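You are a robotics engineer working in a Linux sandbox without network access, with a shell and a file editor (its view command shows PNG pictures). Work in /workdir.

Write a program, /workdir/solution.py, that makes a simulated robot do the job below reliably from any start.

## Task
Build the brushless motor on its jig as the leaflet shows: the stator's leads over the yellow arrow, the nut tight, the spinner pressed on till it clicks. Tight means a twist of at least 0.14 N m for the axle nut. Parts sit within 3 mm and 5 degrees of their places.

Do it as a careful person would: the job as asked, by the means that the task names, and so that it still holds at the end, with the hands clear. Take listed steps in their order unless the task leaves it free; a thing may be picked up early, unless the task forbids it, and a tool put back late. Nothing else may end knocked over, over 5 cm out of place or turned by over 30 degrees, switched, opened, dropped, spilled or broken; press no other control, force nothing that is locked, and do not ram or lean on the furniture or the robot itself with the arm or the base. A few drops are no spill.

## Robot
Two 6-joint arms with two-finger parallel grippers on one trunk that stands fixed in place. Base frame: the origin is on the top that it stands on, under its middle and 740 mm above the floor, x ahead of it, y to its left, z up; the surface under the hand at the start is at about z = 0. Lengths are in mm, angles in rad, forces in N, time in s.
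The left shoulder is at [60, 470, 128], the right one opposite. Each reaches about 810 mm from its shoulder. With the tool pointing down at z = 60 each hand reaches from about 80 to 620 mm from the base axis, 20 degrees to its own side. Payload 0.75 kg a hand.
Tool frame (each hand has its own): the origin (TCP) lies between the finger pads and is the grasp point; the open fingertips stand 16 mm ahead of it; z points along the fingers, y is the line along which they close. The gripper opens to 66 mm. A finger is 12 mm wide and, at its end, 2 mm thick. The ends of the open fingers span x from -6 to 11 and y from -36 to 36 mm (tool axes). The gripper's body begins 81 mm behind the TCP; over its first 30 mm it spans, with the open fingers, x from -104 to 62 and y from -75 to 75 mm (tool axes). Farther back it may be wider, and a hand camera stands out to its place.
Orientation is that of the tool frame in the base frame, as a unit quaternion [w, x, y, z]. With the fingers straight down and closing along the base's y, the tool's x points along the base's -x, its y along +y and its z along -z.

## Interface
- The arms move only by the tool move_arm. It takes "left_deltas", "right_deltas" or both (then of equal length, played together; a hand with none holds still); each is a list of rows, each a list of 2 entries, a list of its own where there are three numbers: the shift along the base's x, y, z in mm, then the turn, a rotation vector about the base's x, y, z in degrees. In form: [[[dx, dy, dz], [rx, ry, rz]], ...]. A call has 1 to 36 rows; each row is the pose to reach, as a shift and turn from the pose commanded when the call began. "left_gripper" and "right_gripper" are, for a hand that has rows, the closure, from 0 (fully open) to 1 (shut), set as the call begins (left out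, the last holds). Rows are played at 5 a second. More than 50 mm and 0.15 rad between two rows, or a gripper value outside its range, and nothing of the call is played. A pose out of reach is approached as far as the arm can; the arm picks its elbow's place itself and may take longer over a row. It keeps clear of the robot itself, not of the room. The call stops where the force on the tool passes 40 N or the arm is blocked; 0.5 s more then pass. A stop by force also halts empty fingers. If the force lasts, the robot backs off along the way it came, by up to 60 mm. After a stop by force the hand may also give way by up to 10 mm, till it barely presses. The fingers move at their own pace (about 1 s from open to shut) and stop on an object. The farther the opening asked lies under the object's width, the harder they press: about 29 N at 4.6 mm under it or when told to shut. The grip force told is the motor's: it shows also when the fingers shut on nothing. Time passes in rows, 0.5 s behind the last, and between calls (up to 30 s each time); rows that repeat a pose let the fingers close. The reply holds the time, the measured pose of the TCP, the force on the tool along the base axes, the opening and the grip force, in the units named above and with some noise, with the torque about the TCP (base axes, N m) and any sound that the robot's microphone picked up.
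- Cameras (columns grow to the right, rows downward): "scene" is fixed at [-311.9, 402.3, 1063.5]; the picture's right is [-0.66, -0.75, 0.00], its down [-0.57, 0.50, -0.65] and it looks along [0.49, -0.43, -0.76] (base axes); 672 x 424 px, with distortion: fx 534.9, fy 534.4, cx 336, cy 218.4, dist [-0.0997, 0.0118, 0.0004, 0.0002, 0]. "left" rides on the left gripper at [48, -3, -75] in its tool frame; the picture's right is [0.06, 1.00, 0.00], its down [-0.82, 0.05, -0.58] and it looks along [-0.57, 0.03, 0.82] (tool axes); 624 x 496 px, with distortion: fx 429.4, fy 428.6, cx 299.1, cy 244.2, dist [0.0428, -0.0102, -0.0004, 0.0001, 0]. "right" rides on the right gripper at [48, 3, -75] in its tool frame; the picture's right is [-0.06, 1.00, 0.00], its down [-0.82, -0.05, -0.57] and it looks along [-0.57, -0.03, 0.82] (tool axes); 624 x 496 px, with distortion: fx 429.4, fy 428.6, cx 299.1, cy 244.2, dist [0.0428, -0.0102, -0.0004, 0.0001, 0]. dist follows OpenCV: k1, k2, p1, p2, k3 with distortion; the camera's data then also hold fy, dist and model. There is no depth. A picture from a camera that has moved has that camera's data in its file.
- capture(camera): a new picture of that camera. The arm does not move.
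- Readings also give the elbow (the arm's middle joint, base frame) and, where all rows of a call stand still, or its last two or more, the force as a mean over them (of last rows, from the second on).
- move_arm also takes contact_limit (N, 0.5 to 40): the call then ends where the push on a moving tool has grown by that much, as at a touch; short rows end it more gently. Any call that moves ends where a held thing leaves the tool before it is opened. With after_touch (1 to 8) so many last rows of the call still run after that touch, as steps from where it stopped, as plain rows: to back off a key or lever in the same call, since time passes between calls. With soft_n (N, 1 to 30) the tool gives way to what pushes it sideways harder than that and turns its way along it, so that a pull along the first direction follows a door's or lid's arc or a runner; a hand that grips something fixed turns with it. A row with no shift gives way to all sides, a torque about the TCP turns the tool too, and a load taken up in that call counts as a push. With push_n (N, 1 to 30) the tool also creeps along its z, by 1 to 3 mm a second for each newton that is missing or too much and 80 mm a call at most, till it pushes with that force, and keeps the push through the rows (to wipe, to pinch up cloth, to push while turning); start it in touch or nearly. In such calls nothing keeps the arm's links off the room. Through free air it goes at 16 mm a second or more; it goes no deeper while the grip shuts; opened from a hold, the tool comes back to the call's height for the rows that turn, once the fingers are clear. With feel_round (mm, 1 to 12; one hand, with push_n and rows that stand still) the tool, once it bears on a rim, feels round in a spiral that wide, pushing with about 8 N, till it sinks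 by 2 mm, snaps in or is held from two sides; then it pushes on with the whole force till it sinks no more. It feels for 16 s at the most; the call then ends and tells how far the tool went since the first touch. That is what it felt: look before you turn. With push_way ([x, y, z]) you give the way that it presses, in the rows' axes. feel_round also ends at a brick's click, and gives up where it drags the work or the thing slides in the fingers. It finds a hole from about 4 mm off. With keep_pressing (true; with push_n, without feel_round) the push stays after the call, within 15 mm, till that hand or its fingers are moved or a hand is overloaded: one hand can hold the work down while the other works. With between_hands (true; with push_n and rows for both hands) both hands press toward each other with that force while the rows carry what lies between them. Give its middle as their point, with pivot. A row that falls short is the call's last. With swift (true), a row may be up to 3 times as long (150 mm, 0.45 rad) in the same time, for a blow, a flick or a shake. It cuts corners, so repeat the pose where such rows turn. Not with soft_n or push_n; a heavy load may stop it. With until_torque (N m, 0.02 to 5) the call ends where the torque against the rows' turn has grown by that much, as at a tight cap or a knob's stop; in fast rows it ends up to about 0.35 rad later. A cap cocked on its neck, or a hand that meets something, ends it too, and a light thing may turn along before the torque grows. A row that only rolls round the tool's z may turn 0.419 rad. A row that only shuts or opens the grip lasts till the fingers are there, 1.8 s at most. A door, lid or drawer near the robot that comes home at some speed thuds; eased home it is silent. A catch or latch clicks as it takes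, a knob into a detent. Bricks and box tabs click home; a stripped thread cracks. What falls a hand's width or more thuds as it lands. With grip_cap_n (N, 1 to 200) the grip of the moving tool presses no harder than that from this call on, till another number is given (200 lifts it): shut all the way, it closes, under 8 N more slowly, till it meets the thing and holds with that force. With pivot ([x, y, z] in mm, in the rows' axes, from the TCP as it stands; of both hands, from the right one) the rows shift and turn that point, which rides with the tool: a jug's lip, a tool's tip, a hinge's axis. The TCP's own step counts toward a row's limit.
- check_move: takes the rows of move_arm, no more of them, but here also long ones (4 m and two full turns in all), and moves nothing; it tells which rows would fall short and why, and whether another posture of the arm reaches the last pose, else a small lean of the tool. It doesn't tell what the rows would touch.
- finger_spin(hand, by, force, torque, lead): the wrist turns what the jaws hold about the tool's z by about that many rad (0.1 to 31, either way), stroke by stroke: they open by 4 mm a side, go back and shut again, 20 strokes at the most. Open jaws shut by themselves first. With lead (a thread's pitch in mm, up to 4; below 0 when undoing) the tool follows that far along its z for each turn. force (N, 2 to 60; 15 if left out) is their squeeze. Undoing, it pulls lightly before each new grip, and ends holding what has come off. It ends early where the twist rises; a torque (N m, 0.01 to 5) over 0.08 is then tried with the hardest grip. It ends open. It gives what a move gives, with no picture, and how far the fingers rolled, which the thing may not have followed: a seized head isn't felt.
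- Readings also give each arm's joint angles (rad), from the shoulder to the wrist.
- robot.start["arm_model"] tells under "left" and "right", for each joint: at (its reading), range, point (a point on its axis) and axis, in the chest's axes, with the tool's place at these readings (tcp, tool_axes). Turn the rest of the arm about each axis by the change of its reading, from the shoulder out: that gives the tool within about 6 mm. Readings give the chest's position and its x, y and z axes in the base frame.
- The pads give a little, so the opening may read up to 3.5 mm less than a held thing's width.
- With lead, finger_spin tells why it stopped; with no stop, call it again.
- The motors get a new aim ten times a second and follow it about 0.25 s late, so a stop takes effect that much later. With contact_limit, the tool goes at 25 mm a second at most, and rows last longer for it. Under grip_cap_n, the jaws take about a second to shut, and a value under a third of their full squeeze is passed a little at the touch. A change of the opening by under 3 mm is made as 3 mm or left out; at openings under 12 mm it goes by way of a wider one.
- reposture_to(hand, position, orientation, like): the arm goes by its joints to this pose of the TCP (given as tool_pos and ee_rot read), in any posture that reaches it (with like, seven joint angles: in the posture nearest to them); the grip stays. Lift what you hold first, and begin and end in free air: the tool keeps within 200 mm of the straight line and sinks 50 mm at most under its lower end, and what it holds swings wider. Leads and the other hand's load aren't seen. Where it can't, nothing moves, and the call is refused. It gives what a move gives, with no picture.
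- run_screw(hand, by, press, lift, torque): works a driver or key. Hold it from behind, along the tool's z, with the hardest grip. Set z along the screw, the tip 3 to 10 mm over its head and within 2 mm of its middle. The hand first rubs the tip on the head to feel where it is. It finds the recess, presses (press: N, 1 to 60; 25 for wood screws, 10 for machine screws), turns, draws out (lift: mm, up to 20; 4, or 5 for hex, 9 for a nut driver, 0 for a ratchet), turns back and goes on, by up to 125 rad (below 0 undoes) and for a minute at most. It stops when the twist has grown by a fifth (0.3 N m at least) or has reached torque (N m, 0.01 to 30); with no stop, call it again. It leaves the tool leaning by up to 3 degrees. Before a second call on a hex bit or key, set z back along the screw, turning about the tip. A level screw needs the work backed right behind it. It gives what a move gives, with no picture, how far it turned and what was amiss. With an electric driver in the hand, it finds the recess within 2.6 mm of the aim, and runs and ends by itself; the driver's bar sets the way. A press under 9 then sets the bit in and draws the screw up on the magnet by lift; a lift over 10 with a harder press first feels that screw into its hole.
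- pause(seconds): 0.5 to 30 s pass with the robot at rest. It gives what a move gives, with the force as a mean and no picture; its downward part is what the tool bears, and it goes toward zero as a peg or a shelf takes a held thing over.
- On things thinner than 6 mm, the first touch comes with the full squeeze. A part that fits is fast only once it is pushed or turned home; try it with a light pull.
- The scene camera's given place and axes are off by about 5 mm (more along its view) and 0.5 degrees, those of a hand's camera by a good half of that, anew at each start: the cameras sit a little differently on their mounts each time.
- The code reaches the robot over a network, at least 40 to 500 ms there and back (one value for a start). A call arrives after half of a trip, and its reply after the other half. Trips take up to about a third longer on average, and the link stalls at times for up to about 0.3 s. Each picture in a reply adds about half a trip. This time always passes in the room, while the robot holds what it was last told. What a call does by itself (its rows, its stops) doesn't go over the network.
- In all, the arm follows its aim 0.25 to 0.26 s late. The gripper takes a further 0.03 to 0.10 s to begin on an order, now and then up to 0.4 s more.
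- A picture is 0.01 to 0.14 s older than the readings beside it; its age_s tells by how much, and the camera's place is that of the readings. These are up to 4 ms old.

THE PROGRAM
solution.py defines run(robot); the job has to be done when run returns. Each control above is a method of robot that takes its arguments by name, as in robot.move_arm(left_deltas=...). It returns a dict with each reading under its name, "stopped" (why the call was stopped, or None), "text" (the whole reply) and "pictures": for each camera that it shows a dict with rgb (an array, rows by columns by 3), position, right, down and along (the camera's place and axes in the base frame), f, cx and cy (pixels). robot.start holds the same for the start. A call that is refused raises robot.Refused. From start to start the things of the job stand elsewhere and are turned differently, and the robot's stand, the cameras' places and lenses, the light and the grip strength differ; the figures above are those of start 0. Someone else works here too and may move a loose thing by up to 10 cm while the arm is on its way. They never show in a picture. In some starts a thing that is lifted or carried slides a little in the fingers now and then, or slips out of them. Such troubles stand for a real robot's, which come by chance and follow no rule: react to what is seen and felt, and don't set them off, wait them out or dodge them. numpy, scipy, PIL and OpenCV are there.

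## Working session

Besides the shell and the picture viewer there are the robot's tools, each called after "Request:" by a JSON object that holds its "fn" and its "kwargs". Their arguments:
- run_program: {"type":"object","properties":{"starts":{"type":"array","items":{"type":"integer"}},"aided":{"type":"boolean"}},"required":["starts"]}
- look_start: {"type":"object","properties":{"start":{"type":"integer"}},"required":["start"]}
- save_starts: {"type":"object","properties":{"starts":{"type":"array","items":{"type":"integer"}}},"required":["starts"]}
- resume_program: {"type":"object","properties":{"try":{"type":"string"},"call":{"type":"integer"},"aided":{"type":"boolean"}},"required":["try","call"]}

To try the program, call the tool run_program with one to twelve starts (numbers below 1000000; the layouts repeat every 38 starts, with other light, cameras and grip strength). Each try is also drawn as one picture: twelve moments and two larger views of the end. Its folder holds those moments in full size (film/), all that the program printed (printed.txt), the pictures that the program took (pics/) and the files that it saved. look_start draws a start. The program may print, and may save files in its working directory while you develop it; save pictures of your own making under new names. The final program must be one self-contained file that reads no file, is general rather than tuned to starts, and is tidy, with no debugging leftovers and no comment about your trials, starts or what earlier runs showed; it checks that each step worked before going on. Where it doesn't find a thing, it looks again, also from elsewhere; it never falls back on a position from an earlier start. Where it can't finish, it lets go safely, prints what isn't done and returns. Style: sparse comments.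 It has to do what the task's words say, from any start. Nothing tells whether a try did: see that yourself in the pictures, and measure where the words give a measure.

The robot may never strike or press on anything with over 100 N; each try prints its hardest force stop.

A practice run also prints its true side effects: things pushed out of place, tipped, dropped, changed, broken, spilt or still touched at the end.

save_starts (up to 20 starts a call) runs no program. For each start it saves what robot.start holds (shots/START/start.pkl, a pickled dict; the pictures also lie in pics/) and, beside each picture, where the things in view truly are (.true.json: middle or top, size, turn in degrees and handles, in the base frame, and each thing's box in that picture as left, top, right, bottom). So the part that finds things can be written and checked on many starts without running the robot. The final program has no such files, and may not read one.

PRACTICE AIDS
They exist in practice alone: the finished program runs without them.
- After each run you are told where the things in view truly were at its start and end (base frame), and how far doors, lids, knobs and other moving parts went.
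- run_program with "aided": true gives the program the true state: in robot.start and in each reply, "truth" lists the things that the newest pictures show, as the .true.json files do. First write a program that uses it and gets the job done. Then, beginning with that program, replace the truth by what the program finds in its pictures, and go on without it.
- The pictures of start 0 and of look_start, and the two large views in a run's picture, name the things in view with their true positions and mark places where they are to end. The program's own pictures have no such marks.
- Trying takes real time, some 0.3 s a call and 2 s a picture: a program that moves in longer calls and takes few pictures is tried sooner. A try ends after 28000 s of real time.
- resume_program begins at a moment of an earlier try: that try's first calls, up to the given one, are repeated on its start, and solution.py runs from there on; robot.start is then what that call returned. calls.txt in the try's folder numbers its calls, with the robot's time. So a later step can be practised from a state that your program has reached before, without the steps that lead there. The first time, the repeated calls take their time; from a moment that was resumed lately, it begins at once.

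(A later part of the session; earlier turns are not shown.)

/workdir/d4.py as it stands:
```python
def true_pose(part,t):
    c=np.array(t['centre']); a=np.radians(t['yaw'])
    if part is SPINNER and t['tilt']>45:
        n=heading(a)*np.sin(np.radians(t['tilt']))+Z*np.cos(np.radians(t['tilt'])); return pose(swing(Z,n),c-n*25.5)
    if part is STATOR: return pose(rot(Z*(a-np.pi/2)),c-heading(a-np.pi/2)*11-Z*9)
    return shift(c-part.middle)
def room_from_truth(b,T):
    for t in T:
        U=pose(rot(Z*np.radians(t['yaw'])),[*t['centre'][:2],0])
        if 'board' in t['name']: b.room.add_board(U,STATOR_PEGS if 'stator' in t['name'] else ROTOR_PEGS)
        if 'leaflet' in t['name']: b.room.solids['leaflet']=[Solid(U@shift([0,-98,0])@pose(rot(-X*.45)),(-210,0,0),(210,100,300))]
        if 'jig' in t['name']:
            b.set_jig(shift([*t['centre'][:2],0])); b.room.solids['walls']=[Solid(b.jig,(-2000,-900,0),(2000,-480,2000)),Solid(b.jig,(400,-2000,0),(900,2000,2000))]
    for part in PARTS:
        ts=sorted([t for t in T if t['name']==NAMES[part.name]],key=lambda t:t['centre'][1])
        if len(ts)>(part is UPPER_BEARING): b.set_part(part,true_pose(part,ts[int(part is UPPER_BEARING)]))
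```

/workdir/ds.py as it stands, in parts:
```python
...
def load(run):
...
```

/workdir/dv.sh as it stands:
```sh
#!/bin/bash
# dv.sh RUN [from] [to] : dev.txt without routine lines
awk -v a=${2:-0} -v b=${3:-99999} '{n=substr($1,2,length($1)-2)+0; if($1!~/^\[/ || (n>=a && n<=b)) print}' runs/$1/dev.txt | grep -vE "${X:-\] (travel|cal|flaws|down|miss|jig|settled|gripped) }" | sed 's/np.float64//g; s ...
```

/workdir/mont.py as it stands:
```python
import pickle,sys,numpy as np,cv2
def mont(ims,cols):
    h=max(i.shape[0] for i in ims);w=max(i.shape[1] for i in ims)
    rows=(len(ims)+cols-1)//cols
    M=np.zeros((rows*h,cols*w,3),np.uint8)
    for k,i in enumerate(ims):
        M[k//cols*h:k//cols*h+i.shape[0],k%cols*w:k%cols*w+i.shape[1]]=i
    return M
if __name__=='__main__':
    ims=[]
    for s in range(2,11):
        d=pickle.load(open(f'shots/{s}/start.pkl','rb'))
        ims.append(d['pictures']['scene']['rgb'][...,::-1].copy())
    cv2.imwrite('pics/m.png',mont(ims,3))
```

```bash
cd /workdir; ls runs | tail -8; ./dv.sh 018_start42 | head -120
```

```text
014_start31
015_start25
016_start25
017_start25
018_start39
018_start42
018_start47
018_start69
[7] leaflet 0.63
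[109] board 0.84189904 [(132, 0.34), (198, 0.5), (171, 0.44), (315, 0.78)]
[109] board 0.8089474 [(107, 0.26), (194, 0.51), (290, 0.71), (137, 0.32)]
[109] find stator [(0.95, ([269.0, 155.0,  11.0])), (0.23, ([ 456.0, -140.0,   10.0])), (0.2, ([355.0, 103.0,  13.0]))]
[109] found stator 0.95 [2.1 0.3 2.4] T1/0
[109] find rotor bell [(0.83, ([ 459.0, -142.0,   18.0])), (0.82, ([ 459.0, -142.0,   19.0])), (0.24, ([326.0,  69.0,  29.0]))]
[109] found rotor bell 0.83 [ 1.6  0.8 -2.5] T1/0
[109] find lower bearing [(0.92, ([343.0,  95.0,  26.0])), (0.75, ([328.0,  -9.0,  25.0])), (0.47, ([ 251.0, -349.0,   23.0]))]
[109] found lower bearing 0.92 [ 0.8 -0.2  3.4] T1/0
[109] find upper bearing [(0.75, ([328.0,  -9.0,  25.0])), (0.47, ([ 251.0, -349.0,   23.0])), (0.21, ([ 299.0, -149.0,   16.0]))]
[109] found upper bearing 0.75 [ 0.5 -1.   1.5] T11/0
[109] find collar [(0.79, ([ 252.0, -348.0,   22.0])), (0.18, ([ 300.0, -171.0,   15.0])), (0.15, ([ 376.0, -272.0,   28.0]))]
[109] found collar 0.79 [-2.2 -1.4  0.1] T0/0
[109] find spacer [(0.8, ([422.0, -22.0,  24.0])), (0.34, ([490.0, 100.0,  32.0])), (0.33, ([ 137.0, -164.0,    7.0]))]
[109] found spacer 0.8 [0.7 0.  0.4] T0/0
[109] find nut [(0.89, ([ 135.0, -170.0,    9.0])), (0.5, ([346.0,  99.0,  15.0])), (0.44, ([432.0,  64.0,  16.0]))]
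[109] found nut 0.89 [-0.8 -1.8  1.7] T0/0
[109] find spinner [(0.57, ([ 277.0, -424.0,   30.0])), (0.54, ([269.0, 142.0,  25.0])), (0.51, ([448.0,  83.0,  11.0]))]
[109] found spinner 0.57 [-2.9  0.8 -1.9] T94/87
[109] ===== stator
[113] locate stator 88 1.0 [-0.5  1.1 -1.7  0.6  0.6 -0.0] truth [2.  1.4 0.5] T1/0
[113] grasps [(3.9, 23, 61), (5.0, 31, 61), (5.3, 31, 61), (5.6, 31, 61), (6.0, 31, 61), (6.2, 38, 61), (6.4, 31, 61), (6.6, 38, 61), (6.9, 31, 61), (6.9, 38, 61), (7.3, 
[118] take stator 90 0.98 [-1.4 -1.0  0.1 -0.8  1.4  0.1] truth [0.7 0.8 0.3] T1/0
[120] take stator 94 0.98 [ 0.4 -0.2  0.1 -0.1 -0.7 -0.1] truth [0.9 0.6 0.6] T1/0
[126] hold stator 44.6 73 0.97 [ 0.8  0.3  0.4 -0.5  0.2  0.0] truth [0.5 0.6 0.7] T2/1
[130] TROUBLE there is no way to take the stator down
[147] locate stator 88 1.0 [ 5.1  0.0 -0.9 -0.3 -0.0  5.6] truth [-2.3 -1.3 -1.3] T1/0
[147] grasps [(0.2, 1, 61), (0.3, 8, 61), (0.3, 8, 61), (0.7, 16, 61), (1.3, 1, 61), (1.5, 7, 61), (1.5, 8, 61), (1.7, 1, 61), (1.8, 7, 61), (1.8, 8, 61), (2.1, 1, 61), (
[151] take stator 90 1.0 [-0.2 -1.2 -0.2  0.3  0.7 -0.0] truth [-1.1 -1.3 -1.7] T1/0
[153] take stator 90 0.98 [ 0.4  0.9  0.9 -0.2 -0.2  0.1] truth [-2.  -1.  -0.8] T1/0
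[157] hold stator 45.4 83 1.0 [ 0.3  0.1  0.1  0.1 -0.2 -0.1] truth [-2.6 -0.7 -0.8] T1/0
[157] TROUBLE there is no way to take the stator down
[173] locate stator 88 1.0 [ 0.3  0.9 -0.1 -0.0  0.5 -0.3] truth [-3.1 -1.7 -1. ] T1/0
[173] grasps [(0.1, 1, 61), (0.1, 1, 61), (0.2, 7, 61), (0.2, 7, 61), (0.2, 8, 61), (0.2, 8, 61), (0.6, 14, 61), (0.6, 16, 61), (0.7, 16, 61), (0.7, 14, 61), (1.6, 1, 61)
[177] take stator 89 1.0 [-1.4 -1.4 -0.6 -0.1  0.3  0.4] truth [-1.2 -1.7 -1.6] T1/0
[179] take stator 92 1.0 [ 0.6  0.3  0.6 -0.1 -0.1 -0.1] truth [-1.9 -1.5 -1. ] T1/0
[191] hold stator 45.4 87 1.0 [ 0.0  0.1  0.4  0.1 -0.2 -0.2] truth [-2.2 -1.9 -0.6] T1/0
[194] hold stator 45.4 85 0.98 [-0.2 -0.1 -0.1 -0.3  0.3 -0.0] truth [-0.3 -0.3 -0.5] T0/1
[196] hold stator 45.4 85 0.98 [ 0.0 -0.0 -0.0  0.0 -0.1  0.0] truth [-0.8 -0.3 -0.2] T0/1
[204] hold stator 45.4 79 0.91 [ 0.1  0.0  0.2 -0.1 -0.0  0.1] truth [-0.1 -0.1 -0.6] T1/2
[208] hold stator 45.4 75 0.9 [-0.0 -0.1 -0.0 -0.1 -0.0  0.0] truth [-0.1 -0.5  0.1] T0/2
[225] inspect stator 147 0.98 [-0.5 -0.3 -0.4 -0.8  0.7 -0.6] truth [ 1.   1.2 -0.2] T1/0
[225] ===== lower bearing
[229] locate lower bearing 60 1.0 [-0.1 -0.0 -2.6  0.8 -0.2  0.0] truth [ 0.7 -0.3  0.8] T0/0
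[229] grasps [(1.4, 23, 41), (1.5, 23, 41), (1.5, 23, 41), (1.5, 23, 41), (1.5, 23, 41), (1.5, 23, 41), (1.5, 23, 41), (2.4, 30, 41), (2.4, 30, 41), (2.4, 30, 41), (2.4, 
[233] take lower bearing 60 1.0 [ 1.0  2.0  1.4  0.8 -0.5 -0.0] truth [1.6 1.7 2.2] T1/0
[235] take lower bearing 60 1.0 [-0.9 -2.0 -0.3 -0.6  0.2 -0.0] truth [ 0.8 -0.2  1.8] T1/0
[251] hold lower bearing 24.8 53 1.0 [-0.2 -0.4 -0.1  0.2 -0.0  0.0] truth [ 1.1 -0.3  1.6] T0/1
[254] hold lower bearing 24.8 53 1.0 [-0.1 -0.2  0.1 -0.2 -0.0  0.0] truth [ 0.  -0.5  1.2] T1/0
[259] hold lower bearing 24.8 53 1.0 [-0.1 -0.1  0.1 -0.2  0.0 -0.0] truth [ 0.2 -0.5  1.6] T1/1
[262] hold lower bearing 24.8 53 1.0 [ 0.1  0.1 -0.1  0.2 -0.0 -0.0] truth [-0.4 -0.4  1.6] T0/0
[265] hold lower bearing 24.8 52 1.0 [-0.1 -0.3 -0.0 -4.5  1.9  0.0] truth [-0.4  0.2  1.2] T5/6
[272] hold lower bearing 24.8 52 1.0 [-0.1 -0.3  0.1 -2.7  1.3  0.0] truth [-0.2 -0.3  1.5] T3/4
[275] hold lower bearing 24.8 52 1.0 [ 0.0  0.0 -0.0 -0.0  0.0  0.0] truth [ 0.4 -0.3  1.4] T1/1
[297] inspect lower bearing 83 1.0 [ 0.2  0.3  1.1  0.5 -0.6  0.0] truth [0.8 1.4 1.1] T1/0
[297] ===== spacer
[301] locate spacer 42 0.89 [ 0.9  0.3 -2.2  0.1  0.1  0.0] truth [ 1.6  0.3 -1.8] T0/0
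[301] grasps [(0.4, 8, 31), (0.4, 8, 31), (0.4, 8, 31), (0.4, 8, 31), (0.4, 8, 31), (0.4, 8, 31), (0.5, 8, 31), (0.5, 8, 31), (0.5, 8, 31), (0.5, 8, 31), (0.5, 8, 31), (0
[305] take spacer 42 0.91 [-0.3 -0.2  0.0  0.1 -0.0 -0.0] truth [ 1.3  0.1 -1.8] T0/0
[307] take spacer 42 0.91 [-0.5 -0.8  2.0  0.4 -0.3 -0.0] truth [ 0.7 -0.7  0.2] T1/0
[315] hold spacer 14.0 27 0.96 [-0.3 -0.1  0.6  0.3 -0.7  0.0] truth [-0.4 -0.7  1.6] T1/0
[318] hold spacer 14.0 28 1.0 [ 0.1  0.0 -0.1  0.4 -0.3 -0.0] truth [-0.4 -0.3  1. ] T1/1
[321] hold spacer 14.0 23 0.79 [ 0.2  0.2 -0.3  0.2 -0.1 -0.0] truth [-0.5  0.3  0.9] T0/2
[324] hold spacer 14.0 25 0.89 [-0.1 -0.0  0.1  0.1 -0.3 -0.0] truth [ 0.1 -0.5  0.8] T1/2
[340] inspect spacer 38 0.69 [ 0.2  0.0  1.3 -0.0 -0.2  0.0] truth [0.8 1.6 0.8] T0/0
[340] ===== upper bearing
[344] locate upper bearing 60 1.0 [ 0.4  0.7 -0.6  9.6 -3.6 -0.0] truth [0.6 0.  0.9] T0/0
[344] grasps [(0.0, 0, 41), (0.0, 0, 41), (0.0, 0, 41), (0.0, 0, 41), (0.0, 0, 41), (0.0, 0, 41), (0.1, 0, 41), (0.1, 0, 41), (0.1, 7, 41), (0.1, 7, 41), (0.1, 7, 41), (0
[348] take upper bearing 60 1.0 [ 0.3  0.2  0.0  0.7 -0.4 -0.0] truth [0.9 0.1 0.9] T1/0
[350] take upper bearing 60 1.0 [-0.5 -0.8 -0.1 -0.3 -0.0 -0.0] truth [ 0.4 -0.7  0.8] T0/0
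[359] hold upper bearing 24.8 52 1.0 [0.1 0.8 0.7 0.7 0.9 0.0] truth [ 0.6 -1.   1.5] T1/1
[362] hold upper bearing 24.8 52 1.0 [-0.1 -0.1  0.2 -0.1 -0.0  0.0] truth [-0.2 -1.   1.6] T0/0
[365] hold upper bearing 24.8 52 1.0 [ 0.0  0.1 -0.1  0.2  0.2  0.0] truth [-0.2 -0.5  0.9] T0/0
[368] hold upper bearing 24.8 52 1.0 [ 0.0 -0.0  0.0 -0.2 -0.2 -0.0] truth [-0.5 -0.5  1.2] T1/1
[383] inspect upper bearing 82 1.0 [ 0.2  0.2  1.3  0.7 -0.7  0.0] truth [0.8 1.7 1.3] T1/0
[383] ===== rotor bell
[387] locate rotor bell 83 0.91 [-1.1 -1.3  2.4 -0.0 -0.3 -0.0] truth [ 0.5 -0.5 -0.1] T1/0
[387] grasps [(0.1, 1, 48), (0.1, 1, 48), (0.1, 1, 48), (0.1, 1, 48), (0.1, 1, 48), (0.1, 1, 48), (0.1, 1, 48), (0.1, 1, 48), (0.2, 7, 48), (0.2, 7, 48), (0.2, 8, 48), (0
[391] take rotor bell 76 0.88 [-0.2  0.0 -0.2  0.4 -0.3 -0.0] truth [ 0.2 -0.6 -0.3] T0/0
[393] take rotor bell 73 0.87 [-0.4 -0.5 -0.0 -0.1  0.2  0.0] truth [-0.1 -1.1 -0.3] T0/0
[397] hold rotor bell 32.0 55 0.92 [-0.1 -0.1  0.5 -0.2  0.2  0.0] truth [-0.  -1.1  0.2] T1/1
[400] hold rotor bell 32.0 48 0.8 [ 0.1  0.1  0.1  0.3 -0.1 -0.0] truth [-0.1 -1.   0.7] T1/1
[404] hold rotor bell 32.0 49 0.82 [-0.0  0.0  0.0  0.1  0.1  0.0] truth [ 0.1 -0.2  0.2] T1/1
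[407] hold rotor bell 32.0 49 0.82 [ 0.1  0.0 -0.1 -0.0 -0.1 -0.0] truth [-0.4 -0.9  0.2] T1/1
[413] hold rotor bell 32.0 46 0.77 [-0.1 -0.0  0.1 -0.0  0.1 -0.0] truth [-0.4 -0.6  0.4] T1/1
[427] hold rotor bell 32.0 46 0.77 [ 0.1 -0.0  0.0 -0.0 -0.1 -0.0] truth [ 0.  -0.5  0.5] T1/1
[446] inspect rotor bell 138 0.93 [ 1.0  0.3  0.3  0.1 -0.3  0.0] truth [0.8 1.5 0.2] T0/0
[446] ===== collar
[450] locate collar 43 0.93 [ 0.3 -0.5 -2.0 -0.1 -0.1 -0.0] truth [-1.9 -1.9 -1.9] T0/0
[450] grasps [(0.2, 0, 37), (0.2, 0, 37), (0.2, 0, 37), (0.2, 0, 37), (0.2, 0, 37), (0.2, 0, 37), (0.2, 0, 37), (0.2, 0, 37), (0.3, 8, 37), (0.3, 7, 37), (0.3, 7, 37), (0
[454] take collar 44 0.98 [ 0.8  1.4  1.1 -0.0 -0.1 -0.0] truth [-1.1 -0.5 -0.9] T0/0
[456] take collar 43 0.96 [-0.2 -0.1  0.6  0.3 -0.1 -0.0] truth [-1.4 -0.7 -0.3] T0/0
[465] hold collar 20.9 31 1.0 [ 0.3 -0.5  0.9  0.1 -0.7  0.0] truth [-1.  -0.6  0.6] T1/0
[468] hold collar 20.9 31 1.0 [ 0.1  0.1 -0.2  0.1  0.2 -0.0] truth [ 0.3 -0.2  0.7] T1/2
[473] hold collar 20.9 31 1.0 [-0.1 -0.0  0.1  0.1 -0.0  0.0] truth [-0.6 -0.5  0.3] T0/1
[487] inspect collar 60 0.98 [-0.3  0.2  0.8  0.1 -0.1  0.0] truth [0.4 1.2 1.2] T0/0
[487] ===== nut
[491] locate nut 39 0.95 [-0.2  2.1 -1.0 -0.0  0.1  0.0] truth [-1.   0.3  0.7] T0/0
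[491] grasps []
[491] shift right False 5 [(0.4, 7, 39), (0.4, 8, 39), (0.4, 8, 39), (0.4, 7, 39), (0.5, 8, 39), (0.5, 7, 39), (0.5, 8, 39), (0.5, 7, 39), (0.6, 8, 39), (0.6, 7, 39), (0.
[491] shift left False 5 [(3.9, 38, 39), (4.5, 38, 39), (4.8, 38, 39), (5.4, 45, 39), (5.4, 38, 33), (5.4, 45, 39), (5.6, 45, 39), (6.0, 38, 33), (6.3, 45, 39), (7.1, 45,
[495] take nut 32 0.78 [ 0.6  1.5 -1.0 -0.1  0.2  0.0] truth [-0.3  1.8 -0.3] T1/0
[497] take nut 34 0.79 [-0.2 -0.6 -0.1 -0.4  0.5 -0.0] truth [-0.5  1.3 -0.4] T1/0
[502] hold nut 23.8 23 0.85 [ 0.1  0.2  0.3 -0.2 -0.1  0.0] truth [-0.5  2.  -0.2] T1/0
[517] locate nut 40 0.98 [ 0.1 -0.8  0.5  0.0 -0.1 -0.0] truth [-0.3  0.8  0.1] T1/0
[517] grasps [(0.2, 1, 39), (0.2, 1, 39), (0.2, 1, 39), (0.2, 1, 39), (0.2, 1, 39), (0.2, 1, 39), (0.2, 1, 39), (0.2, 1, 39), (0.3, 1, 39), (0.3, 1, 39), (0.3, 1, 39), (0
[521] take nut 33 0.8 [-0.0  0.9 -0.0  0.1  0.3  0.0] truth [0.3 1.5 0.1] T1/0
[523] take nut 32 0.78 [ 0.5 -1.1 -0.4 -0.0  0.7  0.0] truth [-0.   0.3 -0.3] T1/0
[528] hold nut 23.8 25 0.89 [-0.8  0.6 -0.3 -0.0 -0.1  0.0] truth [ 0.2  1.  -0.2] T1/0
[531] hold nut 23.0 23 0.85 [-0.1  0.5 -0.0 -0.1 -0.1  0.0] truth [ 0.4 -0.7  0.2] T0/2
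[535] hold nut 23.0 20 0.77 [ 0.0  0.3 -0.4  0.0  0.0  0.0] truth [ 0.5  0.2 -0.6] T0/2
[538] stroke True 0.0 2.07 84.59 0.03 [1.6 0.6 6.1] 23.0 None [ -0.6   1.0 104.4]
[545] nut grip 24.5 15.2 [ 0.3  0.3 -0.4 -0.3 -0.1 -0.4] [-2.0 -4.5 -0.8]
[547] stroke True -2.7 2.71 83.51 0.04 [-5.2 -7.6 -0.1] 24.5 None [  0.3   0.1 103.4]
[554] nut grip 24.1 14.7 [ 0.2  0.4  0.3 -0.5 -0.0 -0.1] [0.2 0.5 2.9]
[556] stroke True -2.72 2.72 82.43 0.05 [-0.4 -2.1  0.1] 23.4 None [ -0.1  -0.4 100.4]
[563] nut grip 24.1 16.1 [ 1.3  0.5 -1.1 -0.3  0.3  0.3] [-3.8 -5.3  1.0]
[565] stroke True -2.71 2.72 81.35 0.03 [-2.6 -3.9  0.9] 23.4 None [ -0.5  -0.3 102.2]
[571] nut grip 24.5 15.0 [-0.8 -0.0  0.5 -0.4  0.2 -0.2] [4.7 5.1 4.6]
[573] stroke True -2.71 2.71 80.27 0.01 [2.8 1.6 0.8] 24.5 None [-0.6 -0.6 98.8]
```

```bash
cd /workdir; cat c6.py; cat ds.py; cat o1.py; cat tab.py; python3 tab.py | head -50
```

```text
from ds import *
import sys
exec(open('d4.py').read())
ims=[]
for run in sys.argv[1:]:
    P,d=shots(run,'survey'); P=[p for p in P if p.n>d['survey'][0]]; L=d['log']
    t=[t for l in L if l[0]<=d['survey'][1] for t in l[3].get('truth',[]) if 'spinner' in t['name']][-1]; j=[t for t in d['start']['truth'] if 'jig' in t['name']][0]
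    T=(d['jig0']@shift(-np.r_[j['centre'][:2],0]) if 'jig0' in d else np.eye(4))@true_pose(SPINNER,t)
    V=best_views(P,apply(T,SPINNER.middle),20,4)
    for p in V:
        f=Fit([p],spinner_shape,T,[2,2,2,.05,.05,.001],(5,3,2)); 
        ims.append(crop(p,p.project(apply(T,SPINNER.middle)),55,2.3,[p.project(spinner_shape(apply(inv(f.pose),p.eye))[::2,0],f.pose)],1,f'{f.quality:.2f} {best_shift(p,spinner_shape,f.pose,2)[0]:.2f}'))
    ims+=[ims[-1]*0]*(4-len(V))
show(ims,8)
import glob,pickle
exec(''.join(open(f).read() for f in sorted(glob.glob('/workdir/src/*.py'))))
from mont import mont
np.set_printoptions(suppress=True,precision=2,linewidth=200)
class FR:
    def __init__(s,st): s.start=st
def load(run):
    d=pickle.load(open(f'/workdir/runs/{run}/log.pkl','rb')); H={}
    for side in('left','right'):
        h=Hand(FR(d['start']),side); h.flaws,h.seat=d['flaws'][side][:2]; H[side]=h
    out=[]
    for tag,side,i,q,w in d['pics']:
        p=Picture(d['log'][i][3]['pictures'][side]); p.q=q; p.pose=H[side].camera(q); p.tag=tag; p.side=side; p.width=w; p.hand=H[side]; p.n=i+1; p.run=run
        p.truth=[l[3]['truth'] for l in d['log'][:i+2] if 'truth' in l[3]][-1]; p.truth0=d['start']['truth']; out.append(p)
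    return out,H,d
def bgr(p,gain=1): return np.clip(p.rgb[...,::-1]*gain,0,255).astype(np.uint8)
def crop(p,c,r,sc,pts=(),gain=1,label=None):
    M=np.array([[sc,0,sc*(r-c[0])],[0,sc,sc*(r-c[1])]],float)
    im=cv2.warpAffine(bgr(p,gain),M,(int(2*r*sc),)*2,flags=cv2.INTER_CUBIC)
    for k,P in enumerate(pts):
        for u in np.reshape(P,(-1,2)):
            u=(u-c+r)*sc; cv2.circle(im,(int(round(u[0])),int(round(u[1]))),1,[(0,255,0),(255,0,255),(255,255,0),(0,0,255)][k%4],-1)
    if label: cv2.putText(im,label,(3,14),0,.5,(0,255,255),1)
    return im
def show(ims,cols): cv2.imwrite('/workdir/pics/m.png',mont(ims,cols))
def shots(run,lo=0,hi=10**9):
    """Pictures (with calibrated pose and finger mask) of a run, by call number."""
    d=pickle.load(open(f'/workdir/runs/{run}/log.pkl','rb')); L={l[0]:l for l in d['log']}; out=[]
    if lo=='survey': lo,hi=d['survey']
    for n,side,P,w,seat,q in d['shots']:
        if lo<=n<=hi:
            data=dict(L[n][3]['pictures'][side]); data['rgb']=cv2.imdecode(data['rgb'],1); p=Picture(data); p.pose=P; p.n=n; p.side=side; p.seat=seat; p.width=w; p.run=run
            corners=np.array([[8.7,0,16],[-1.4,0,16],[8.7,1.5,16],[-12.5,0,-50],[20,20,-35],[20,70,-35],[-12.5,70,-50]])+Y*w/2
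            for s in(-1,1): p.hide(p.lens(apply(inv(seat),corners*[1,s,1])))
            p.truth=([l[3]['truth'] for l in d['log'] if l[0]<=n and 'truth' in l[3]] or [None])[-1]; out.append(p)
    return out,d
def scene_of(d,k=0):
    data=dict([l[3]['pictures']['scene'] for l in d['log'] if 'scene' in l[3].get('pictures',{})][k]); data['rgb']=cv2.imdecode(data['rgb'],1); return Picture(data)
DEG=np.array([1,1,1,57.3,57.3,57.3])
def say(*a): pass
def mark(*a): pass
def truth(*a): return ''
from ds import *
import json,time,sys
exec(open('devlog.py').read()); exec(open('d4.py').read())
for s in map(int,sys.argv[1:]) if sys.argv[1:] else range(38):
    T={}
    for c in ['scene','left','right']:
        for t in json.load(open(f'shots/{s}/pics/000_{c}.true.json'))['things']: T[(t['name'],tuple(t['centre']))]=t
    b=Bench(FR(pickle.load(open(f'shots/{s}/start.pkl','rb')))); room_from_truth(b,list(T.values())); out=[]; t0=time.time()
    for part in PARTS:
        if part not in b.loose: continue
        T=b.loose[part]; o=best_grasps(b.right,b.room,part,T,OnAxle(b.jig,part)); txt=''
        if o: txt=f"{o[0][0]:.1f}/{np.degrees(slant(T@o[0][1])):.0f}"
        if not o or o[0][0]>5:
            for h in(b.right,b.left):
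                for lying in(False,True)[:1+(part is SPINNER)]:
                    sp=free_spots(h,b.room,part,lying); o=best_grasps(h,b.room,part,T,SetAside(part,sp,lying)) if len(sp) else []
                    if o: txt+=f" [{h.side[0]}{'L' if lying else ''} {o[0][0]:.1f}/{np.degrees(slant(T@o[0][1])):.0f}]"
        out.append(part.name[:3]+' '+(txt or 'NONE')); del b.room.solids[part]; b.room.solids['jig']+=part_solids(part,b.jig@shift(Z*part.seat)@pose(rot(Z*np.pi)))
    print(s,'; '.join(out),f'{time.time()-t0:.0f}s',flush=True)
import json,pickle
for s in range(38):
    T={}
    seen=[]
    for c in ['scene','left','right']:
        for t in json.load(open(f'shots/{s}/pics/000_{c}.true.json'))['things']:
            k=(t['name'],tuple(t['centre']))
            T[k]=t
    d=pickle.load(open(f'shots/{s}/start.pkl','rb'))
    print('---',s,d['left_tool_pos'],d['right_tool_pos'],d['pictures']['scene']['position'], d['chest position'])
    print('; '.join(f"{t['name'].replace('parts board','B')} {[int(x) for x in t['centre']]} y{t['yaw']:.0f}"+(f" T{t['tilt']}" if t['tilt'] else '') for k,t in T.items()))
--- 0 [288.0, -2.4, 215.0] [377.2, -428.9, 287.6] [-311.9  402.3 1063.5] [0.1, -0.1, 128.0]
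wound stator [205, 102, 9] y179; ball bearing [353, 131, 23] y-102; ball bearing [331, 28, 23] y-102; brass spacer [423, 8, 24] y-102; rotor bell [309, -390, 33] y-103; axle collar [179, -348, 22] y-65; axle nut [215, -375, 19] y170; spinner cap [476, -298, 19] y-69 T91; stator B [395, 65, 17] y-102; motor jig [330, -150, 43] y-90; rotor B [248, -365, 17] y-65; motor leaflet [619, -150, 133] y-90
--- 1 [288.0, 22.5, 259.9] [278.7, -218.2, 323.5] [-182.1  441.6  636.2] [-0.2, -0.0, 128.2]
wound stator [109, 65, 9] y-124; ball bearing [175, 86, 23] y-60; ball bearing [228, -5, 23] y-60; brass spacer [310, 42, 24] y-60; rotor bell [317, -317, 33] y-52; axle collar [266, -345, 22] y-62; axle nut [456, -87, 7] y-19; spinner cap [385, -423, 31] y-63 T91; stator B [250, 66, 17] y-60; motor jig [330, -150, 43] y-90; rotor B [335, -359, 17] y-62; motor leaflet [610, -137, 133] y-89
--- 2 [396.6, 470.5, 281.9] [294.6, -296.9, 286.0] [-42.8 605.4 892.3] [0.1, -0.0, 128.1]
wound stator [419, 135, 23] y-25 T26; ball bearing [302, 140, 23] y-109; ball bearing [268, 40, 23] y-109; brass spacer [358, 10, 24] y-109; rotor bell [199, -287, 21] y-154; axle collar [272, -282, 22] y-86; axle nut [345, -476, 7] y-159; spinner cap [444, -428, 19] y14 T91; rotor B [330, -323, 17] y-86; motor jig [330, -150, 43] y-90; motor leaflet [593, -103, 133] y-91
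--- 3 [396.6, 469.7, 294.3] [356.5, -414.6, 301.1] [-126.   583.5  842.5] [0.0, 0.1, 127.9]
wound stator [226, 51, 9] y175; ball bearing [348, 119, 23] y-106; ball bearing [320, 18, 23] y-106; brass spacer [411, -8, 24] y-106; rotor bell [278, -457, 27] y-97 T14; axle collar [296, -295, 22] y-90; axle nut [241, -341, 7] y129; spinner cap [444, -183, 19] y147 T91; rotor B [350, -340, 17] y-90; motor jig [330, -150, 43] y-90; motor leaflet [619, -150, 133] y-90
--- 4 [341.7, 87.7, 216.1] [287.3, -206.0, 320.7] [ 53.2 133.5 960.1] [0.0, 0.0, 128.1]
wound stator [274, 162, 9] y77; ball bearing [339, 106, 23] y-98; ball bearing [325, 2, 23] y-98; brass spacer [419, -11, 24] y-98; rotor bell [456, -132, 21] y-11; axle collar [253, -337, 22] y-71; axle nut [134, -159, 7] y-61; spinner cap [280, -415, 32] y105 T87; stator B [386, 44, 17] y-98; motor jig [330, -150, 43] y-90; rotor B [319, -362, 17] y-71; motor leaflet [613, -102, 133] y-89
--- 5 [396.2, 470.7, 250.6] [358.3, -460.3, 256.2] [-73.7 701.9 801.2] [-0.1, -0.1, 128.0]
wound stator [214, -98, 9] y148; ball bearing [304, 5, 23] y-99; brass spacer [398, -9, 24] y-99; rotor bell [401, -254, 33] y178; axle collar [297, -292, 22] y-93; axle nut [480, -422, 7] y-97; spinner cap [209, -274, 19] y167 T91; rotor B [349, -340, 17] y-93; motor jig [330, -150, 43] y-90
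--- 6 [287.4, 16.4, 215.4] [326.3, -359.8, 326.0] [-245.   502.5  425.8] [-0.1, -0.1, 128.0]
wound stator [319, 120, 17] y-51 T14; ball bearing [195, 143, 23] y-124; ball bearing [136, 56, 23] y-124; brass spacer [215, 3, 24] y-124; rotor bell [383, -384, 33] y-100; axle collar [330, -281, 22] y-93; axle nut [245, -272, 7] y-5; spinner cap [264, -472, 19] y24 T91; stator B [209, 67, 17] y-124; motor jig [330, -150, 43] y-90; rotor B [383, -329, 17] y-93; motor leaflet [605, -137, 133] y-91
--- 7 [287.6, 16.5, 215.3] [318.9, -329.7, 292.5] [ -90.6 -126.9  949.3] [-0.0, -0.2, 128.0]
wound stator [176, 51, 14] y-154 T16; ball bearing [259, 135, 23] y-99; ball bearing [243, 31, 23] y-99; brass spacer [337, 17, 24] y-99; rotor bell [205, -90, 21] y-9; axle collar [317, -285, 22] y-84; axle nut [421, -276, 19] y20; spinner cap [222, -214, 19] y-146 T91; stator B [305, 72, 17] y-99; motor jig [330, -150, 43] y-90; rotor B [376, -325, 17] y-84; motor leaflet [600, -150, 133] y-91
--- 8 [395.2, 470.9, 203.5] [302.6, -354.1, 345.3] [-218.4  689.2  783.8] [-0.1, -0.1, 128.0]
ball bearing [279, 88, 23] y-91; ball bearing [278, -17, 23] y-91; brass spacer [373, -18, 24] y-91; rotor bell [433, -474, 21] y-85; axle collar [323, -278, 22] y-95; axle nut [158, -179, 7] y-153; spinner cap [435, -367, 31] y-48 T91; rotor B [374, -327, 17] y-95; motor jig [330, -150, 43] y-90
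--- 9 [287.3, 20.4, 215.2] [327.5, -313.4, 253.9] [ -91.7 -172.3  918.7] [-0.0, -0.1, 128.0]
wound stator [305, 150, 18] y-77 T27; ball bearing [251, 91, 23] y-75; ball bearing [278, -10, 23] y-75; brass spacer [370, 14, 24] y-75; rotor bell [267, -388, 27] y-77 T15; axle collar [333, -338, 22] y-93; axle nut [185, -106, 7] y37; spinner cap [460, -159, 19] y95 T91; stator B [319, 52, 17] y-75; motor jig [330, -150, 43] y-90; rotor B [386, -385, 17] y-93; motor leaflet [612, -136, 133] y-92
--- 10 [288.5, -7.2, 215.6] [309.9, -404.2, 292.6] [ -36.4 -175.8  970.5] [-0.1, -0.1, 128.0]
wound stator [305, 163, 9] y-76; ball bearing [268, 99, 23] y-97; ball bearing [256, -6, 23] y-97; brass spacer [350, -17, 24] y-97; rotor bell [465, -337, 21] y93; axle collar [284, -283, 22] y-89; axle nut [339, -481, 7] y173; spinner cap [447, -152, 19] y-173 T91; stator B [316, 37, 17] y-97; motor jig [330, -150, 43] y-90; rotor B [339, -327, 17] y-89; motor leaflet [619, -150, 133] y-90
--- 11 [289.0, -6.5, 214.5] [344.6, -478.8, 259.9] [ 108.8 -396.9  966.2] [-0.1, -0.1, 127.9]
wound stator [216, -142, 9] y-73; ball bearing [261, 91, 23] y-72; ball bearing [293, -9, 23] y-72; brass spacer [383, 19, 24] y-72; rotor bell [200, -379, 21] y63; axle collar [322, -337, 22] y-95; axle nut [400, -254, 7] y-173; spinner cap [294, -505, 19] y61 T91; stator B [330, 55, 17] y-72; motor jig [330, -150, 43] y-90; rotor B [373, -386, 17] y-95; motor leaflet [610, -203, 133] y-91
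--- 12 [395.3, 469.4, 203.1] [318.4, -412.9, 342.3] [-151.5  542.8  978. ] [-0.1, -0.0, 128.1]
wound stator [180, -51, 9] y126; ball bearing [292, 117, 23] y-102; ball bearing [271, 14, 23] y-102; brass spacer [363, -6, 24] y-102; rotor bell [377, -482, 21] y-117; axle collar [317, -320, 22] y-85; axle nut [59, -256, 7] y119; spinner cap [424, -115, 19] y32 T91; rotor B [376, -360, 17] y-85; motor jig [330, -150, 43] y-90; motor leaflet [599, -194, 133] y-88
--- 13 [287.5, 20.1, 215.1] [336.4, -247.4, 256.1] [ 54.5 312.7 866.1] [-0.0, -0.1, 128.0]
wound stator [146, 32, 9] y46; ball bearing [222, 93, 23] y-95; ball bearing [214, -12, 23] y-95; brass spacer [308, -20, 24] y-95; rotor bell [198, -250, 21] y-166; axle collar [290, -280, 22] y-91; axle nut [467, -89, 7] y-27; spinner cap [417, -481, 19] y127 T91; stator B [273, 33, 17] y-95; rotor B [345, -325, 17] y-91; motor jig [330, -150, 43] y-90; motor leaflet [617, -237, 133] y-90
--- 14 [394.9, 469.8, 203.1] [299.7, -394.0, 317.5] [-297.2  602.9  820.3] [0.3, 0.2, 128.1]
wound stator [120, -155, 9] y-112; ball bearing [157, 43, 23] y-71; ball bearing [192, -56, 23] y-71; brass spacer [282, -25, 24] y-71; rotor bell [361, -219, 21] y30; axle collar [240, -382, 22] y-83; axle nut [141, -240, 7] y-27; spinner cap [192, -480, 20] y-158 T123; rotor B [300, -420, 17] y-83; motor jig [230, -200, 43] y-90; motor leaflet [519, -200, 133] y-90
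--- 15 [288.2, -1.8, 215.7] [384.1, -434.0, 239.1] [-33.7 174.4 838.6] [-0.1, 0.2, 127.9]
wound stator [395, 37, 21] y171; ball bearing [266, 57, 23] y-79; ball bearing [286, -46, 23] y-79; brass spacer [379, -29, 24] y-79; rotor bell [210, -420, 21] y-178; axle collar [295, -345, 22] y-90; axle nut [541, -391, 7] y88; spinner cap [324, -523, 19] y-103 T91; stator B [330, 13, 17] y-79; rotor B [350, -390, 17] y-90; motor jig [330, -200, 43] y-90; motor leaflet [585, -141, 133] y-96
--- 16 [395.3, 469.9, 203.2] [342.3, -405.1, 317.2] [-113.7  559.4 1001.6] [0.0, 0.0, 127.9]
wound stator [105, 39, 9] y32; ball bearing [154, 116, 23] y-78; ball bearing [175, 13, 23] y-78; brass spacer [268, 32, 24] y-78; rotor bell [151, -268, 21] y84; axle collar [245, -295, 22] y-90; axle nut [453, -389, 7] y-172; spinner cap [378, -92, 19] y-101 T91; rotor B [300, -340, 17] y-90; motor jig [280, -150, 43] y-90; motor leaflet [560, -92, 133] y-90
--- 17 [395.2, 471.0, 203.6] [318.0, -398.3, 339.7] [-319.9 -451.7  864.6] [0.0, 0.1, 128.0]
wound stator [292, 188, 9] y-129; ball bearing [147, 96, 23] y-83; ball bearing [160, -8, 23] y-83; brass spacer [254, 4, 24] y-83; rotor bell [106, -211, 21] y-14; axle collar [210, -288, 22] y-92; axle nut [135, -321, 7] y-164; spinner cap [330, -111, 19] y-116 T91; rotor B [264, -335, 17] y-92; motor leaflet [514, -190, 133] y-89; motor jig [230, -150, 43] y-90
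--- 18 [394.8, 470.6, 203.0] [336.8, -379.7, 331.9] [-653.3  767.7  897.4] [0.0, -0.1, 128.0]
wound stator [223, 74, 9] y154; ball bearing [202, -19, 23] y-87; ball bearing [208, -124, 23] y-87; brass spacer [302, -118, 24] y-87; rotor bell [161, -239, 21] y23; axle collar [277, -374, 22] y-91; axle nut [346, -382, 19] y-17; spinner cap [237, -573, 19] y-51 T91; rotor B [331, -420, 17] y-91; motor leaflet [546, -290, 133] y-90; motor jig [280, -250, 43] y-90
--- 19 [288.3, -5.6, 215.0] [333.4, -415.5, 279.9] [ 108.6 -182.   990.2] [-0.1, 0.0, 128.1]
wound stator [270, 92, 9] y88; ball bearing [319, 34, 23] y-84; ball bearing [329, -71, 23] y-84; brass spacer [424, -62, 24] y-84; rotor bell [224, -417, 27] y-101 T14; axle collar [293, -363, 22] y-93; axle nut [343, -405, 19] y131; spinner cap [204, -213, 19] y58 T91; stator B [379, -16, 17] y-84; rotor B [345, -411, 17] y-93; motor jig [330, -200, 43] y-90; motor leaflet [597, -196, 133] y-90
--- 20 [396.0, 469.7, 245.4] [371.9, -378.3, 251.0] [-482.3  787.4 1062. ] [0.1, -0.0, 128.1]
wound stator [103, 65, 9] y3; ball bearing [228, 129, 23] y-98; ball bearing [214, 25, 23] y-98; brass spacer [308, 11, 24] y-98; rotor bell [328, -293, 33] y46; axle collar [255, -312, 22] y-91; axle nut [354, -225, 7] y-23; spinner cap [231, -391, 31] y-154 T91; rotor B [309, -359, 17] y-91; motor leaflet [519, -150, 133] y-90; motor jig [230, -150, 43] y-90
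--- 21 [288.1, -4.9, 215.0] [321.4, -488.6, 259.1] [-249.4  242.3  736.2] [-0.0, -0.0, 127.9]
wound stator [188, 78, 9] y-100; ball bearing [311, 130, 23] y-88; ball bearing [314, 25, 23] y-88; brass spacer [409, 28, 24] y-88; rotor bell [207, -363, 21] y-85; axle collar [294, -279, 22] y-90; axle nut [393, -455, 7] y-74; spinner cap [331, -400, 30] y85 T90; stator B [368, 77, 17] y-88; motor jig [330, -150, 43] y-90; rotor B [349, -324, 17] y-90; motor leaflet [592, -131, 133] y-88
--- 22 [287.9, -8.7, 215.5] [324.6, -385.7, 244.7] [-77.9  -8.2 666.3] [0.1, -0.0, 127.9]
wound stator [440, -94, 9] y-114; ball bearing [309, 125, 23] y-103; ball bearing [286, 23, 23] y-103; brass spacer [378, 2, 24] y-103; rotor bell [349, -405, 33] y-47; axle collar [289, -323, 22] y-97; axle nut [581, -378, 7] y-18; spinner cap [458, -373, 19] y74 T91; stator B [350, 59, 17] y-103; rotor B [338, -375, 17] y-97; motor jig [330, -150, 43] y-90; motor leaflet [604, -117, 133] y-89
--- 23 [395.2, 470.5, 203.5] [273.2, -317.0, 313.8] [-202.7  740.1 1206.1] [0.1, 0.1, 127.9]
wound stator [423, 143, 9] y98; ball bearing [311, 42, 23] y-73; ball bearing [341, -59, 23] y-73; brass spacer [432, -31, 24] y-73; rotor bell [442, -504, 33] y-106; axle collar [349, -367, 22] y-94; axle nut [242, -364, 7] y-23; spinner cap [198, -226, 19] y53 T91; motor jig [330, -200, 43] y-90; rotor B [400, -415, 17] y-94; motor leaflet [619, -200, 133] y-90
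--- 24 [395.2, 471.2, 202.9] [293.0, -298.7, 341.4] [-254.5  629.8  759.6] [0.0, 0.1, 128.0]
wound stator [416, 78, 9] y23; ball bearing [237, 81, 23] y-89; ball bearing [238, -24, 23] y-89; brass spacer [333, -23, 24] y-89; rotor bell [150, -49, 21] y11; axle collar [223, -278, 22] y-98; axle nut [181, -350, 19] y95; spinner cap [340, -336, 31] y81 T95; rotor B [272, -330, 17] y-98; motor jig [280, -150, 43] y-90; motor leaflet [569, -150, 133] y-90Exception ignored on flushing sys.stdout:
BrokenPipeError: [Errno 32] Broken pipe
```

```bash
cd /workdir; X='\] (cal|flaws|down|miss|jig|settled|gripped) ' ./dv.sh 018_start42 126 160 | cut -c1-140; echo; ./dv.sh 018_start42 573 | cut -c1-200; cat d4.py
```

```text
[126] hold stator 44.6 73 0.97 [ 0.8  0.3  0.4 -0.5  0.2  0.0] truth [0.5 0.6 0.7] T2/1
[130] travel right [ 330.7 -151.4  120.3] None False [-63.2 295.2 -82.9] None
[130] TROUBLE there is no way to take the stator down
[134] travel right [ 484.8 -538.9   50.3] 43 True [ 2.8 -1.2  2.8] None
[146] travel right [ 439.2 -537.3  102.6] 6 True [ 0.2 -0.5  0.9] None
[147] locate stator 88 1.0 [ 5.1  0.0 -0.9 -0.3 -0.0  5.6] truth [-2.3 -1.3 -1.3] T1/0
[147] grasps [(0.2, 1, 61), (0.3, 8, 61), (0.3, 8, 61), (0.7, 16, 61), (1.3, 1, 61), (1.5, 7, 61), (1.5, 8, 61), (1.7, 1, 61), (1.8, 7, 61),
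[150] travel right [ 478.7 -537.4   57.2] 6 True [ 2.2 -1.6  3.3] None
[151] take stator 90 1.0 [-0.2 -1.2 -0.2  0.3  0.7 -0.0] truth [-1.1 -1.3 -1.7] T1/0
[153] take stator 90 0.98 [ 0.4  0.9  0.9 -0.2 -0.2  0.1] truth [-2.  -1.  -0.8] T1/0
[157] hold stator 45.4 83 1.0 [ 0.3  0.1  0.1  0.1 -0.2 -0.1] truth [-2.6 -0.7 -0.8] T1/0
[157] travel right [ 334.7 -156.8  121.7] None False [ 145.1 -380.4  -73.6] None
[157] TROUBLE there is no way to take the stator down
[160] travel right [ 480.5 -539.7   51.7] 7 True [-1.7  0.3  0.3] None

[573] stroke True -2.71 2.71 80.27 0.01 [2.8 1.6 0.8] 24.5 None [-0.6 -0.6 98.8]
[579] nut grip 24.1 14.9 [-0.4  0.3  0.1  0.1  0.3  0.3] [0.7 1.0 2.1]
[581] stroke False -2.72 2.37 79.26 0.0 [-1.8 -2.0  0.7] 23.4 stopped in row 5 (right hand): the torque grew by the amount asked; the commanded pose is now the measured o
[592] nut grip 23.0 33.5 [-0.1 -0.0 -0.2 -0.5  0.3 -0.1] [6.9 8.3 1.4]
[596] wrench 0.03 [ 0.0  0.0  4.0 19.0 23.0 26.0] 23.0
[605] inspect nut 68 0.76 [-0.4 -0.5  1.7  0.1  0.3 -0.0] truth [0.3 1.2 1.2] T0/0
[605] ===== spinner
[609] locate spinner 64 0.96 [ 0.4 -0.9  2.8 -7.1 -2.8 -0.0] truth [-2.2 -1.9  0.4] T86/87
[609] grasps [(5.2, 33, 54), (5.6, 26, 54), (6.1, 26, 54), (6.4, 18, 54), (7.0, 18, 54), (7.1, 22, 54), (7.1, 22, 54), (7.4, 11, 54), (7.7, 22, 54), (7.9, 22, 54), (8.1, 
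[613] take spinner 59 0.95 [-0.8 -0.8 -1.1 -1.1  0.9 -0.0] truth [-2.9 -1.   0.1] T85/87
[615] take spinner 60 0.95 [-0.0  0.2 -0.8  0.5 -0.0  0.7] truth [-3.2 -0.2  0.1] T86/87
[619] hold spinner 36.7 46 0.96 [-0.4  0.1  0.5 -0.1  0.5  0.7] truth [-2.9 -0.4  0.1] T85/87
[623] hold spinner 36.7 42 0.91 [-0.1  0.0  0.0 -0.2  0.2 -0.0] truth [-0.3 -0.1  1.1] T3/5
[638] hold spinner 36.7 43 0.91 [-0.0  0.0 -0.0  0.2 -0.0 -8.6] truth [-0.1 -0.5  1.6] T1/3
[647] hold spinner 36.7 41 0.87 [ 0.0 -0.1 -0.0 -0.1 -0.0 -8.6] truth [-0.3 -0.8  0.8] T1/1
[651] hold spinner 36.7 45 0.92 [-0.0  0.1 -0.0  0.1  0.0 -8.6] truth [-0.5 -0.7  1.4] T0/2
[656] hold spinner 36.7 42 0.89 [ 0.1 -0.1  0.0  0.0 -0.3 -0.0] truth [ 0.3 -0.8  0.5] T0/2
[664] SOUND heard snap
[672] inspect spinner 106 0.86 [ 0.5  1.1  0.5  0.3 -0.2 -0.0] truth [1.  1.2 1.2] T0/0
[682] press -2 True [ 0.3 -1.5 -2.2 -0.1  0.1  0.1] [0.8 2.2 4.5] 23.8 snap
[683] press 0 True [-0.3  0.0 -0.6 -0.0 -0.3  0.1] [1.4 2.2 6.7] 24.1 snap
[684] press 2 True [-0.3 -0.0 -0.2 -0.0 -0.3  0.1] [1.2 2.6 7.6] 24.1 snap
[685] press 4 True [-0.7  0.1 -0.2  0.0 -0.4 -0.0] [ 1.4  2.9 11.8] 24.5 snap
[686] press 6 True [-1.3  0.0  0.1 -0.1 -0.6  0.1] [ 0.3  3.1 14.4] 24.8 snap
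[695] inspect spinner 100 0.82 [ 0.7  0.9  0.6  0.2 -0.0 -0.0] truth [0.6 0.7 1.2] T0/0
[703] time 1452.0 178.57
def true_pose(part,t):
    c=np.array(t['centre']); a=np.radians(t['yaw'])
    if part is SPINNER and t['tilt']>45:
        n=heading(a)*np.sin(np.radians(t['tilt']))+Z*np.cos(np.radians(t['tilt'])); return pose(swing(Z,n),c-n*25.5)
    if part is STATOR: return pose(rot(Z*(a-np.pi/2)),c-heading(a-np.pi/2)*11-Z*9)
    return shift(c-part.middle)
def room_from_truth(b,T):
    for t in T:
        U=pose(rot(Z*np.radians(t['yaw'])),[*t['centre'][:2],0])
        if 'board' in t['name']: b.room.add_board(U,STATOR_PEGS if 'stator' in t['name'] else ROTOR_PEGS)
        if 'leaflet' in t['name']: b.room.solids['leaflet']=[Solid(U@shift([0,-98,0])@pose(rot(-X*.45)),(-210,0,0),(210,100,300))]
        if 'jig' in t['name']:
            b.set_jig(shift([*t['centre'][:2],0])); b.room.solids['walls']=[Solid(b.jig,(-2000,-900,0),(2000,-480,2000)),Solid(b.jig,(400,-2000,0),(900,2000,2000))]
    for part in PARTS:
        ts=sorted([t for t in T if t['name']==NAMES[part.name]],key=lambda t:t['centre'][1])
        if len(ts)>(part is UPPER_BEARING): b.set_part(part,true_pose(part,ts[int(part is UPPER_BEARING)]))
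```

```bash
cd /workdir; cat lg.py; python3 lg.py 018_start42 124 135 | cut -c1-330; python3 - <<'E'
import pickle
d=pickle.load(open('/workdir/runs/018_start42/log.pkl','rb'))
for l in d['log']:
    if l[0] in (127,128): print({k:v for k,v in l[3].items() if k in('text',)})
E
```

```text
import pickle,sys
d=pickle.load(open(f'runs/{sys.argv[1]}/log.pkl','rb'))
skip=('left_','chest','truth','pictures','text','right_elbow','right_ee_rot','hardest','stops so')
for n,name,kw,o in d['log']:
    if int(sys.argv[2])<=n<=int(sys.argv[3]):
        print(n,name,{k:(v if 'deltas' not in k else f'{len(v)} rows, last {v[-1]}') for k,v in kw.items()},{k.replace('right_',''):v for k,v in o.items() if not k.startswith(skip)})
124 move_arm {'right_deltas': '2 rows, last [[0.0, 0.0, 0.0], [0.0, 0.0, 0.0]]', 'right_gripper': 1.0, 'grip_cap_n': 200} {'stopped': None, 'time': 145.4, 'tool_pos': [263.5, 154.6, 19.5], 'wrist_force': [4.8, 14.6, 5.0], 'mean force': [5.22, 14.24, 5.68], 'moment': [-0.31, -0.07, 0.02], 'width': 44.6, 'grasp_force': 32.6, 'join
125 move_arm {'right_deltas': '5 rows, last [[1.685, 2.631, 43.756], [1.5384, -0.8205, -0.1492]]'} {'stopped': None, 'time': 147.0, 'tool_pos': [263.2, 152.0, 35.4], 'wrist_force': [0.3, 0.6, -6.8], 'moment': [0.2, -0.01, -0.01], 'width': 44.6, 'grasp_force': 32.8, 'joint angles': [1.229, 0.962, 0.0, 0.716, 0.101, 1.075, 2.873],
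126 capture {'camera': 'right'} {'stopped': None, 'taken': ''}
127 check_move {'right_deltas': '30 rows, last [[62.306, -301.586, -27.109], [-2.7227, 3.2381, -167.1695]]'} {'stopped': None, 'right hand would fall short': 'row 26, 27, 28, 29, 30 (row 26: joint 6 at its end (1 is at the shoulder); short by 5.0 mm and 2.601 rad; another posture of the arm reaches the last pose)'}
128 check_move {'right_deltas': '30 rows, last [[62.306, -301.586, -27.109], [-2.7227, 3.2381, -167.1695]]'} {'stopped': None, 'right hand would fall short': 'row 26, 27, 28, 29, 30 (row 26: joint 6 at its end (1 is at the shoulder); short by 2.0 mm and 2.583 rad; another posture of the arm reaches the last pose)'}
129 check_move {'right_deltas': '30 rows, last [[62.306, -301.586, -27.109], [-2.7227, 3.2381, -167.1695]]'} {'stopped': None, 'right hand would fall short': 'row 25, 26, 27, 28, 29, 30 (row 25: joint 6 at its end (1 is at the shoulder); short by 5.0 mm and 2.513 rad; another posture of the arm reaches the last pose)'}
130 check_move {'right_deltas': '30 rows, last [[62.306, -301.586, -27.109], [-2.7227, 3.2381, -167.1695]]'} {'stopped': None, 'right hand would fall short': 'row 26, 27, 28, 29, 30 (row 26: joint 6 at its end (1 is at the shoulder); short by 6.0 mm and 2.548 rad; another posture of the arm reaches the last pose)'}
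131 move_arm {'right_deltas': '5 rows, last [[-0.414, -2.782, 23.139], [-0.6793, 0.0427, -0.0678]]'} {'stopped': None, 'time': 149.9, 'tool_pos': [263.6, 152.2, 63.1], 'wrist_force': [-0.7, -2.8, -5.8], 'moment': [0.2, 0.0, -0.03], 'width': 44.6, 'grasp_force': 33.4, 'joint angles': [1.229, 0.958, 0.0, 0.628, 0.094, 1.171, 2.878
132 check_move {'right_deltas': '30 rows, last [[222.583, -683.708, -74.789], [0.5396, -2.5586, 103.1926]]'} {'stopped': None, 'every row is in reach': ''}
133 move_arm {'right_deltas': '30 rows, last [[254.019, -556.689, 107.149], [-17.54, -3.0393, 84.6379]]'} {'stopped': None, 'time': 157.8, 'tool_pos': [519.3, -400.2, 189.1], 'wrist_force': [3.5, -0.1, -1.5], 'moment': [0.08, -0.21, 0.0], 'width': 44.3, 'grasp_force': 30.8, 'joint angles': [0.162, 0.588, 0.0, 0.855, -0.03, 1.946
134 move_arm {'right_deltas': '13 rows, last [[-27.457, -126.206, -147.521], [9.6608, 11.6506, 18.42]]'} {'stopped': None, 'time': 161.0, 'tool_pos': [490.4, -527.4, 53.0], 'wrist_force': [2.1, -0.3, 2.5], 'moment': [-0.06, 0.19, 0.03], 'width': 44.3, 'grasp_force': 31.0, 'joint angles': [-0.112, 0.653, 0.0, 1.239, -0.047, 1.663
135 move_arm {'right_deltas': '3 rows, last [[-1.672, -0.215, -5.973], [-0.582, 0.6079, 0.1426]]'} {'stopped': None, 'time': 162.1, 'tool_pos': [488.2, -527.6, 47.3], 'wrist_force': [1.6, -1.0, 2.0], 'moment': [0.1, 0.24, 0.0], 'width': 44.3, 'grasp_force': 31.2, 'joint angles': [-0.11, 0.658, 0.0, 1.253, -0.052, 1.653, -0.243],
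{'text': 'right hand would fall short: row 26, 27, 28, 29, 30 (row 26: joint 6 at its end (1 is at the shoulder); short by 5.0 mm and 2.601 rad; another posture of the arm reaches the last pose)'}
{'text': 'right hand would fall short: row 26, 27, 28, 29, 30 (row 26: joint 6 at its end (1 is at the shoulder); short by 2.0 mm and 2.583 rad; another posture of the arm reaches the last pose)'}
```

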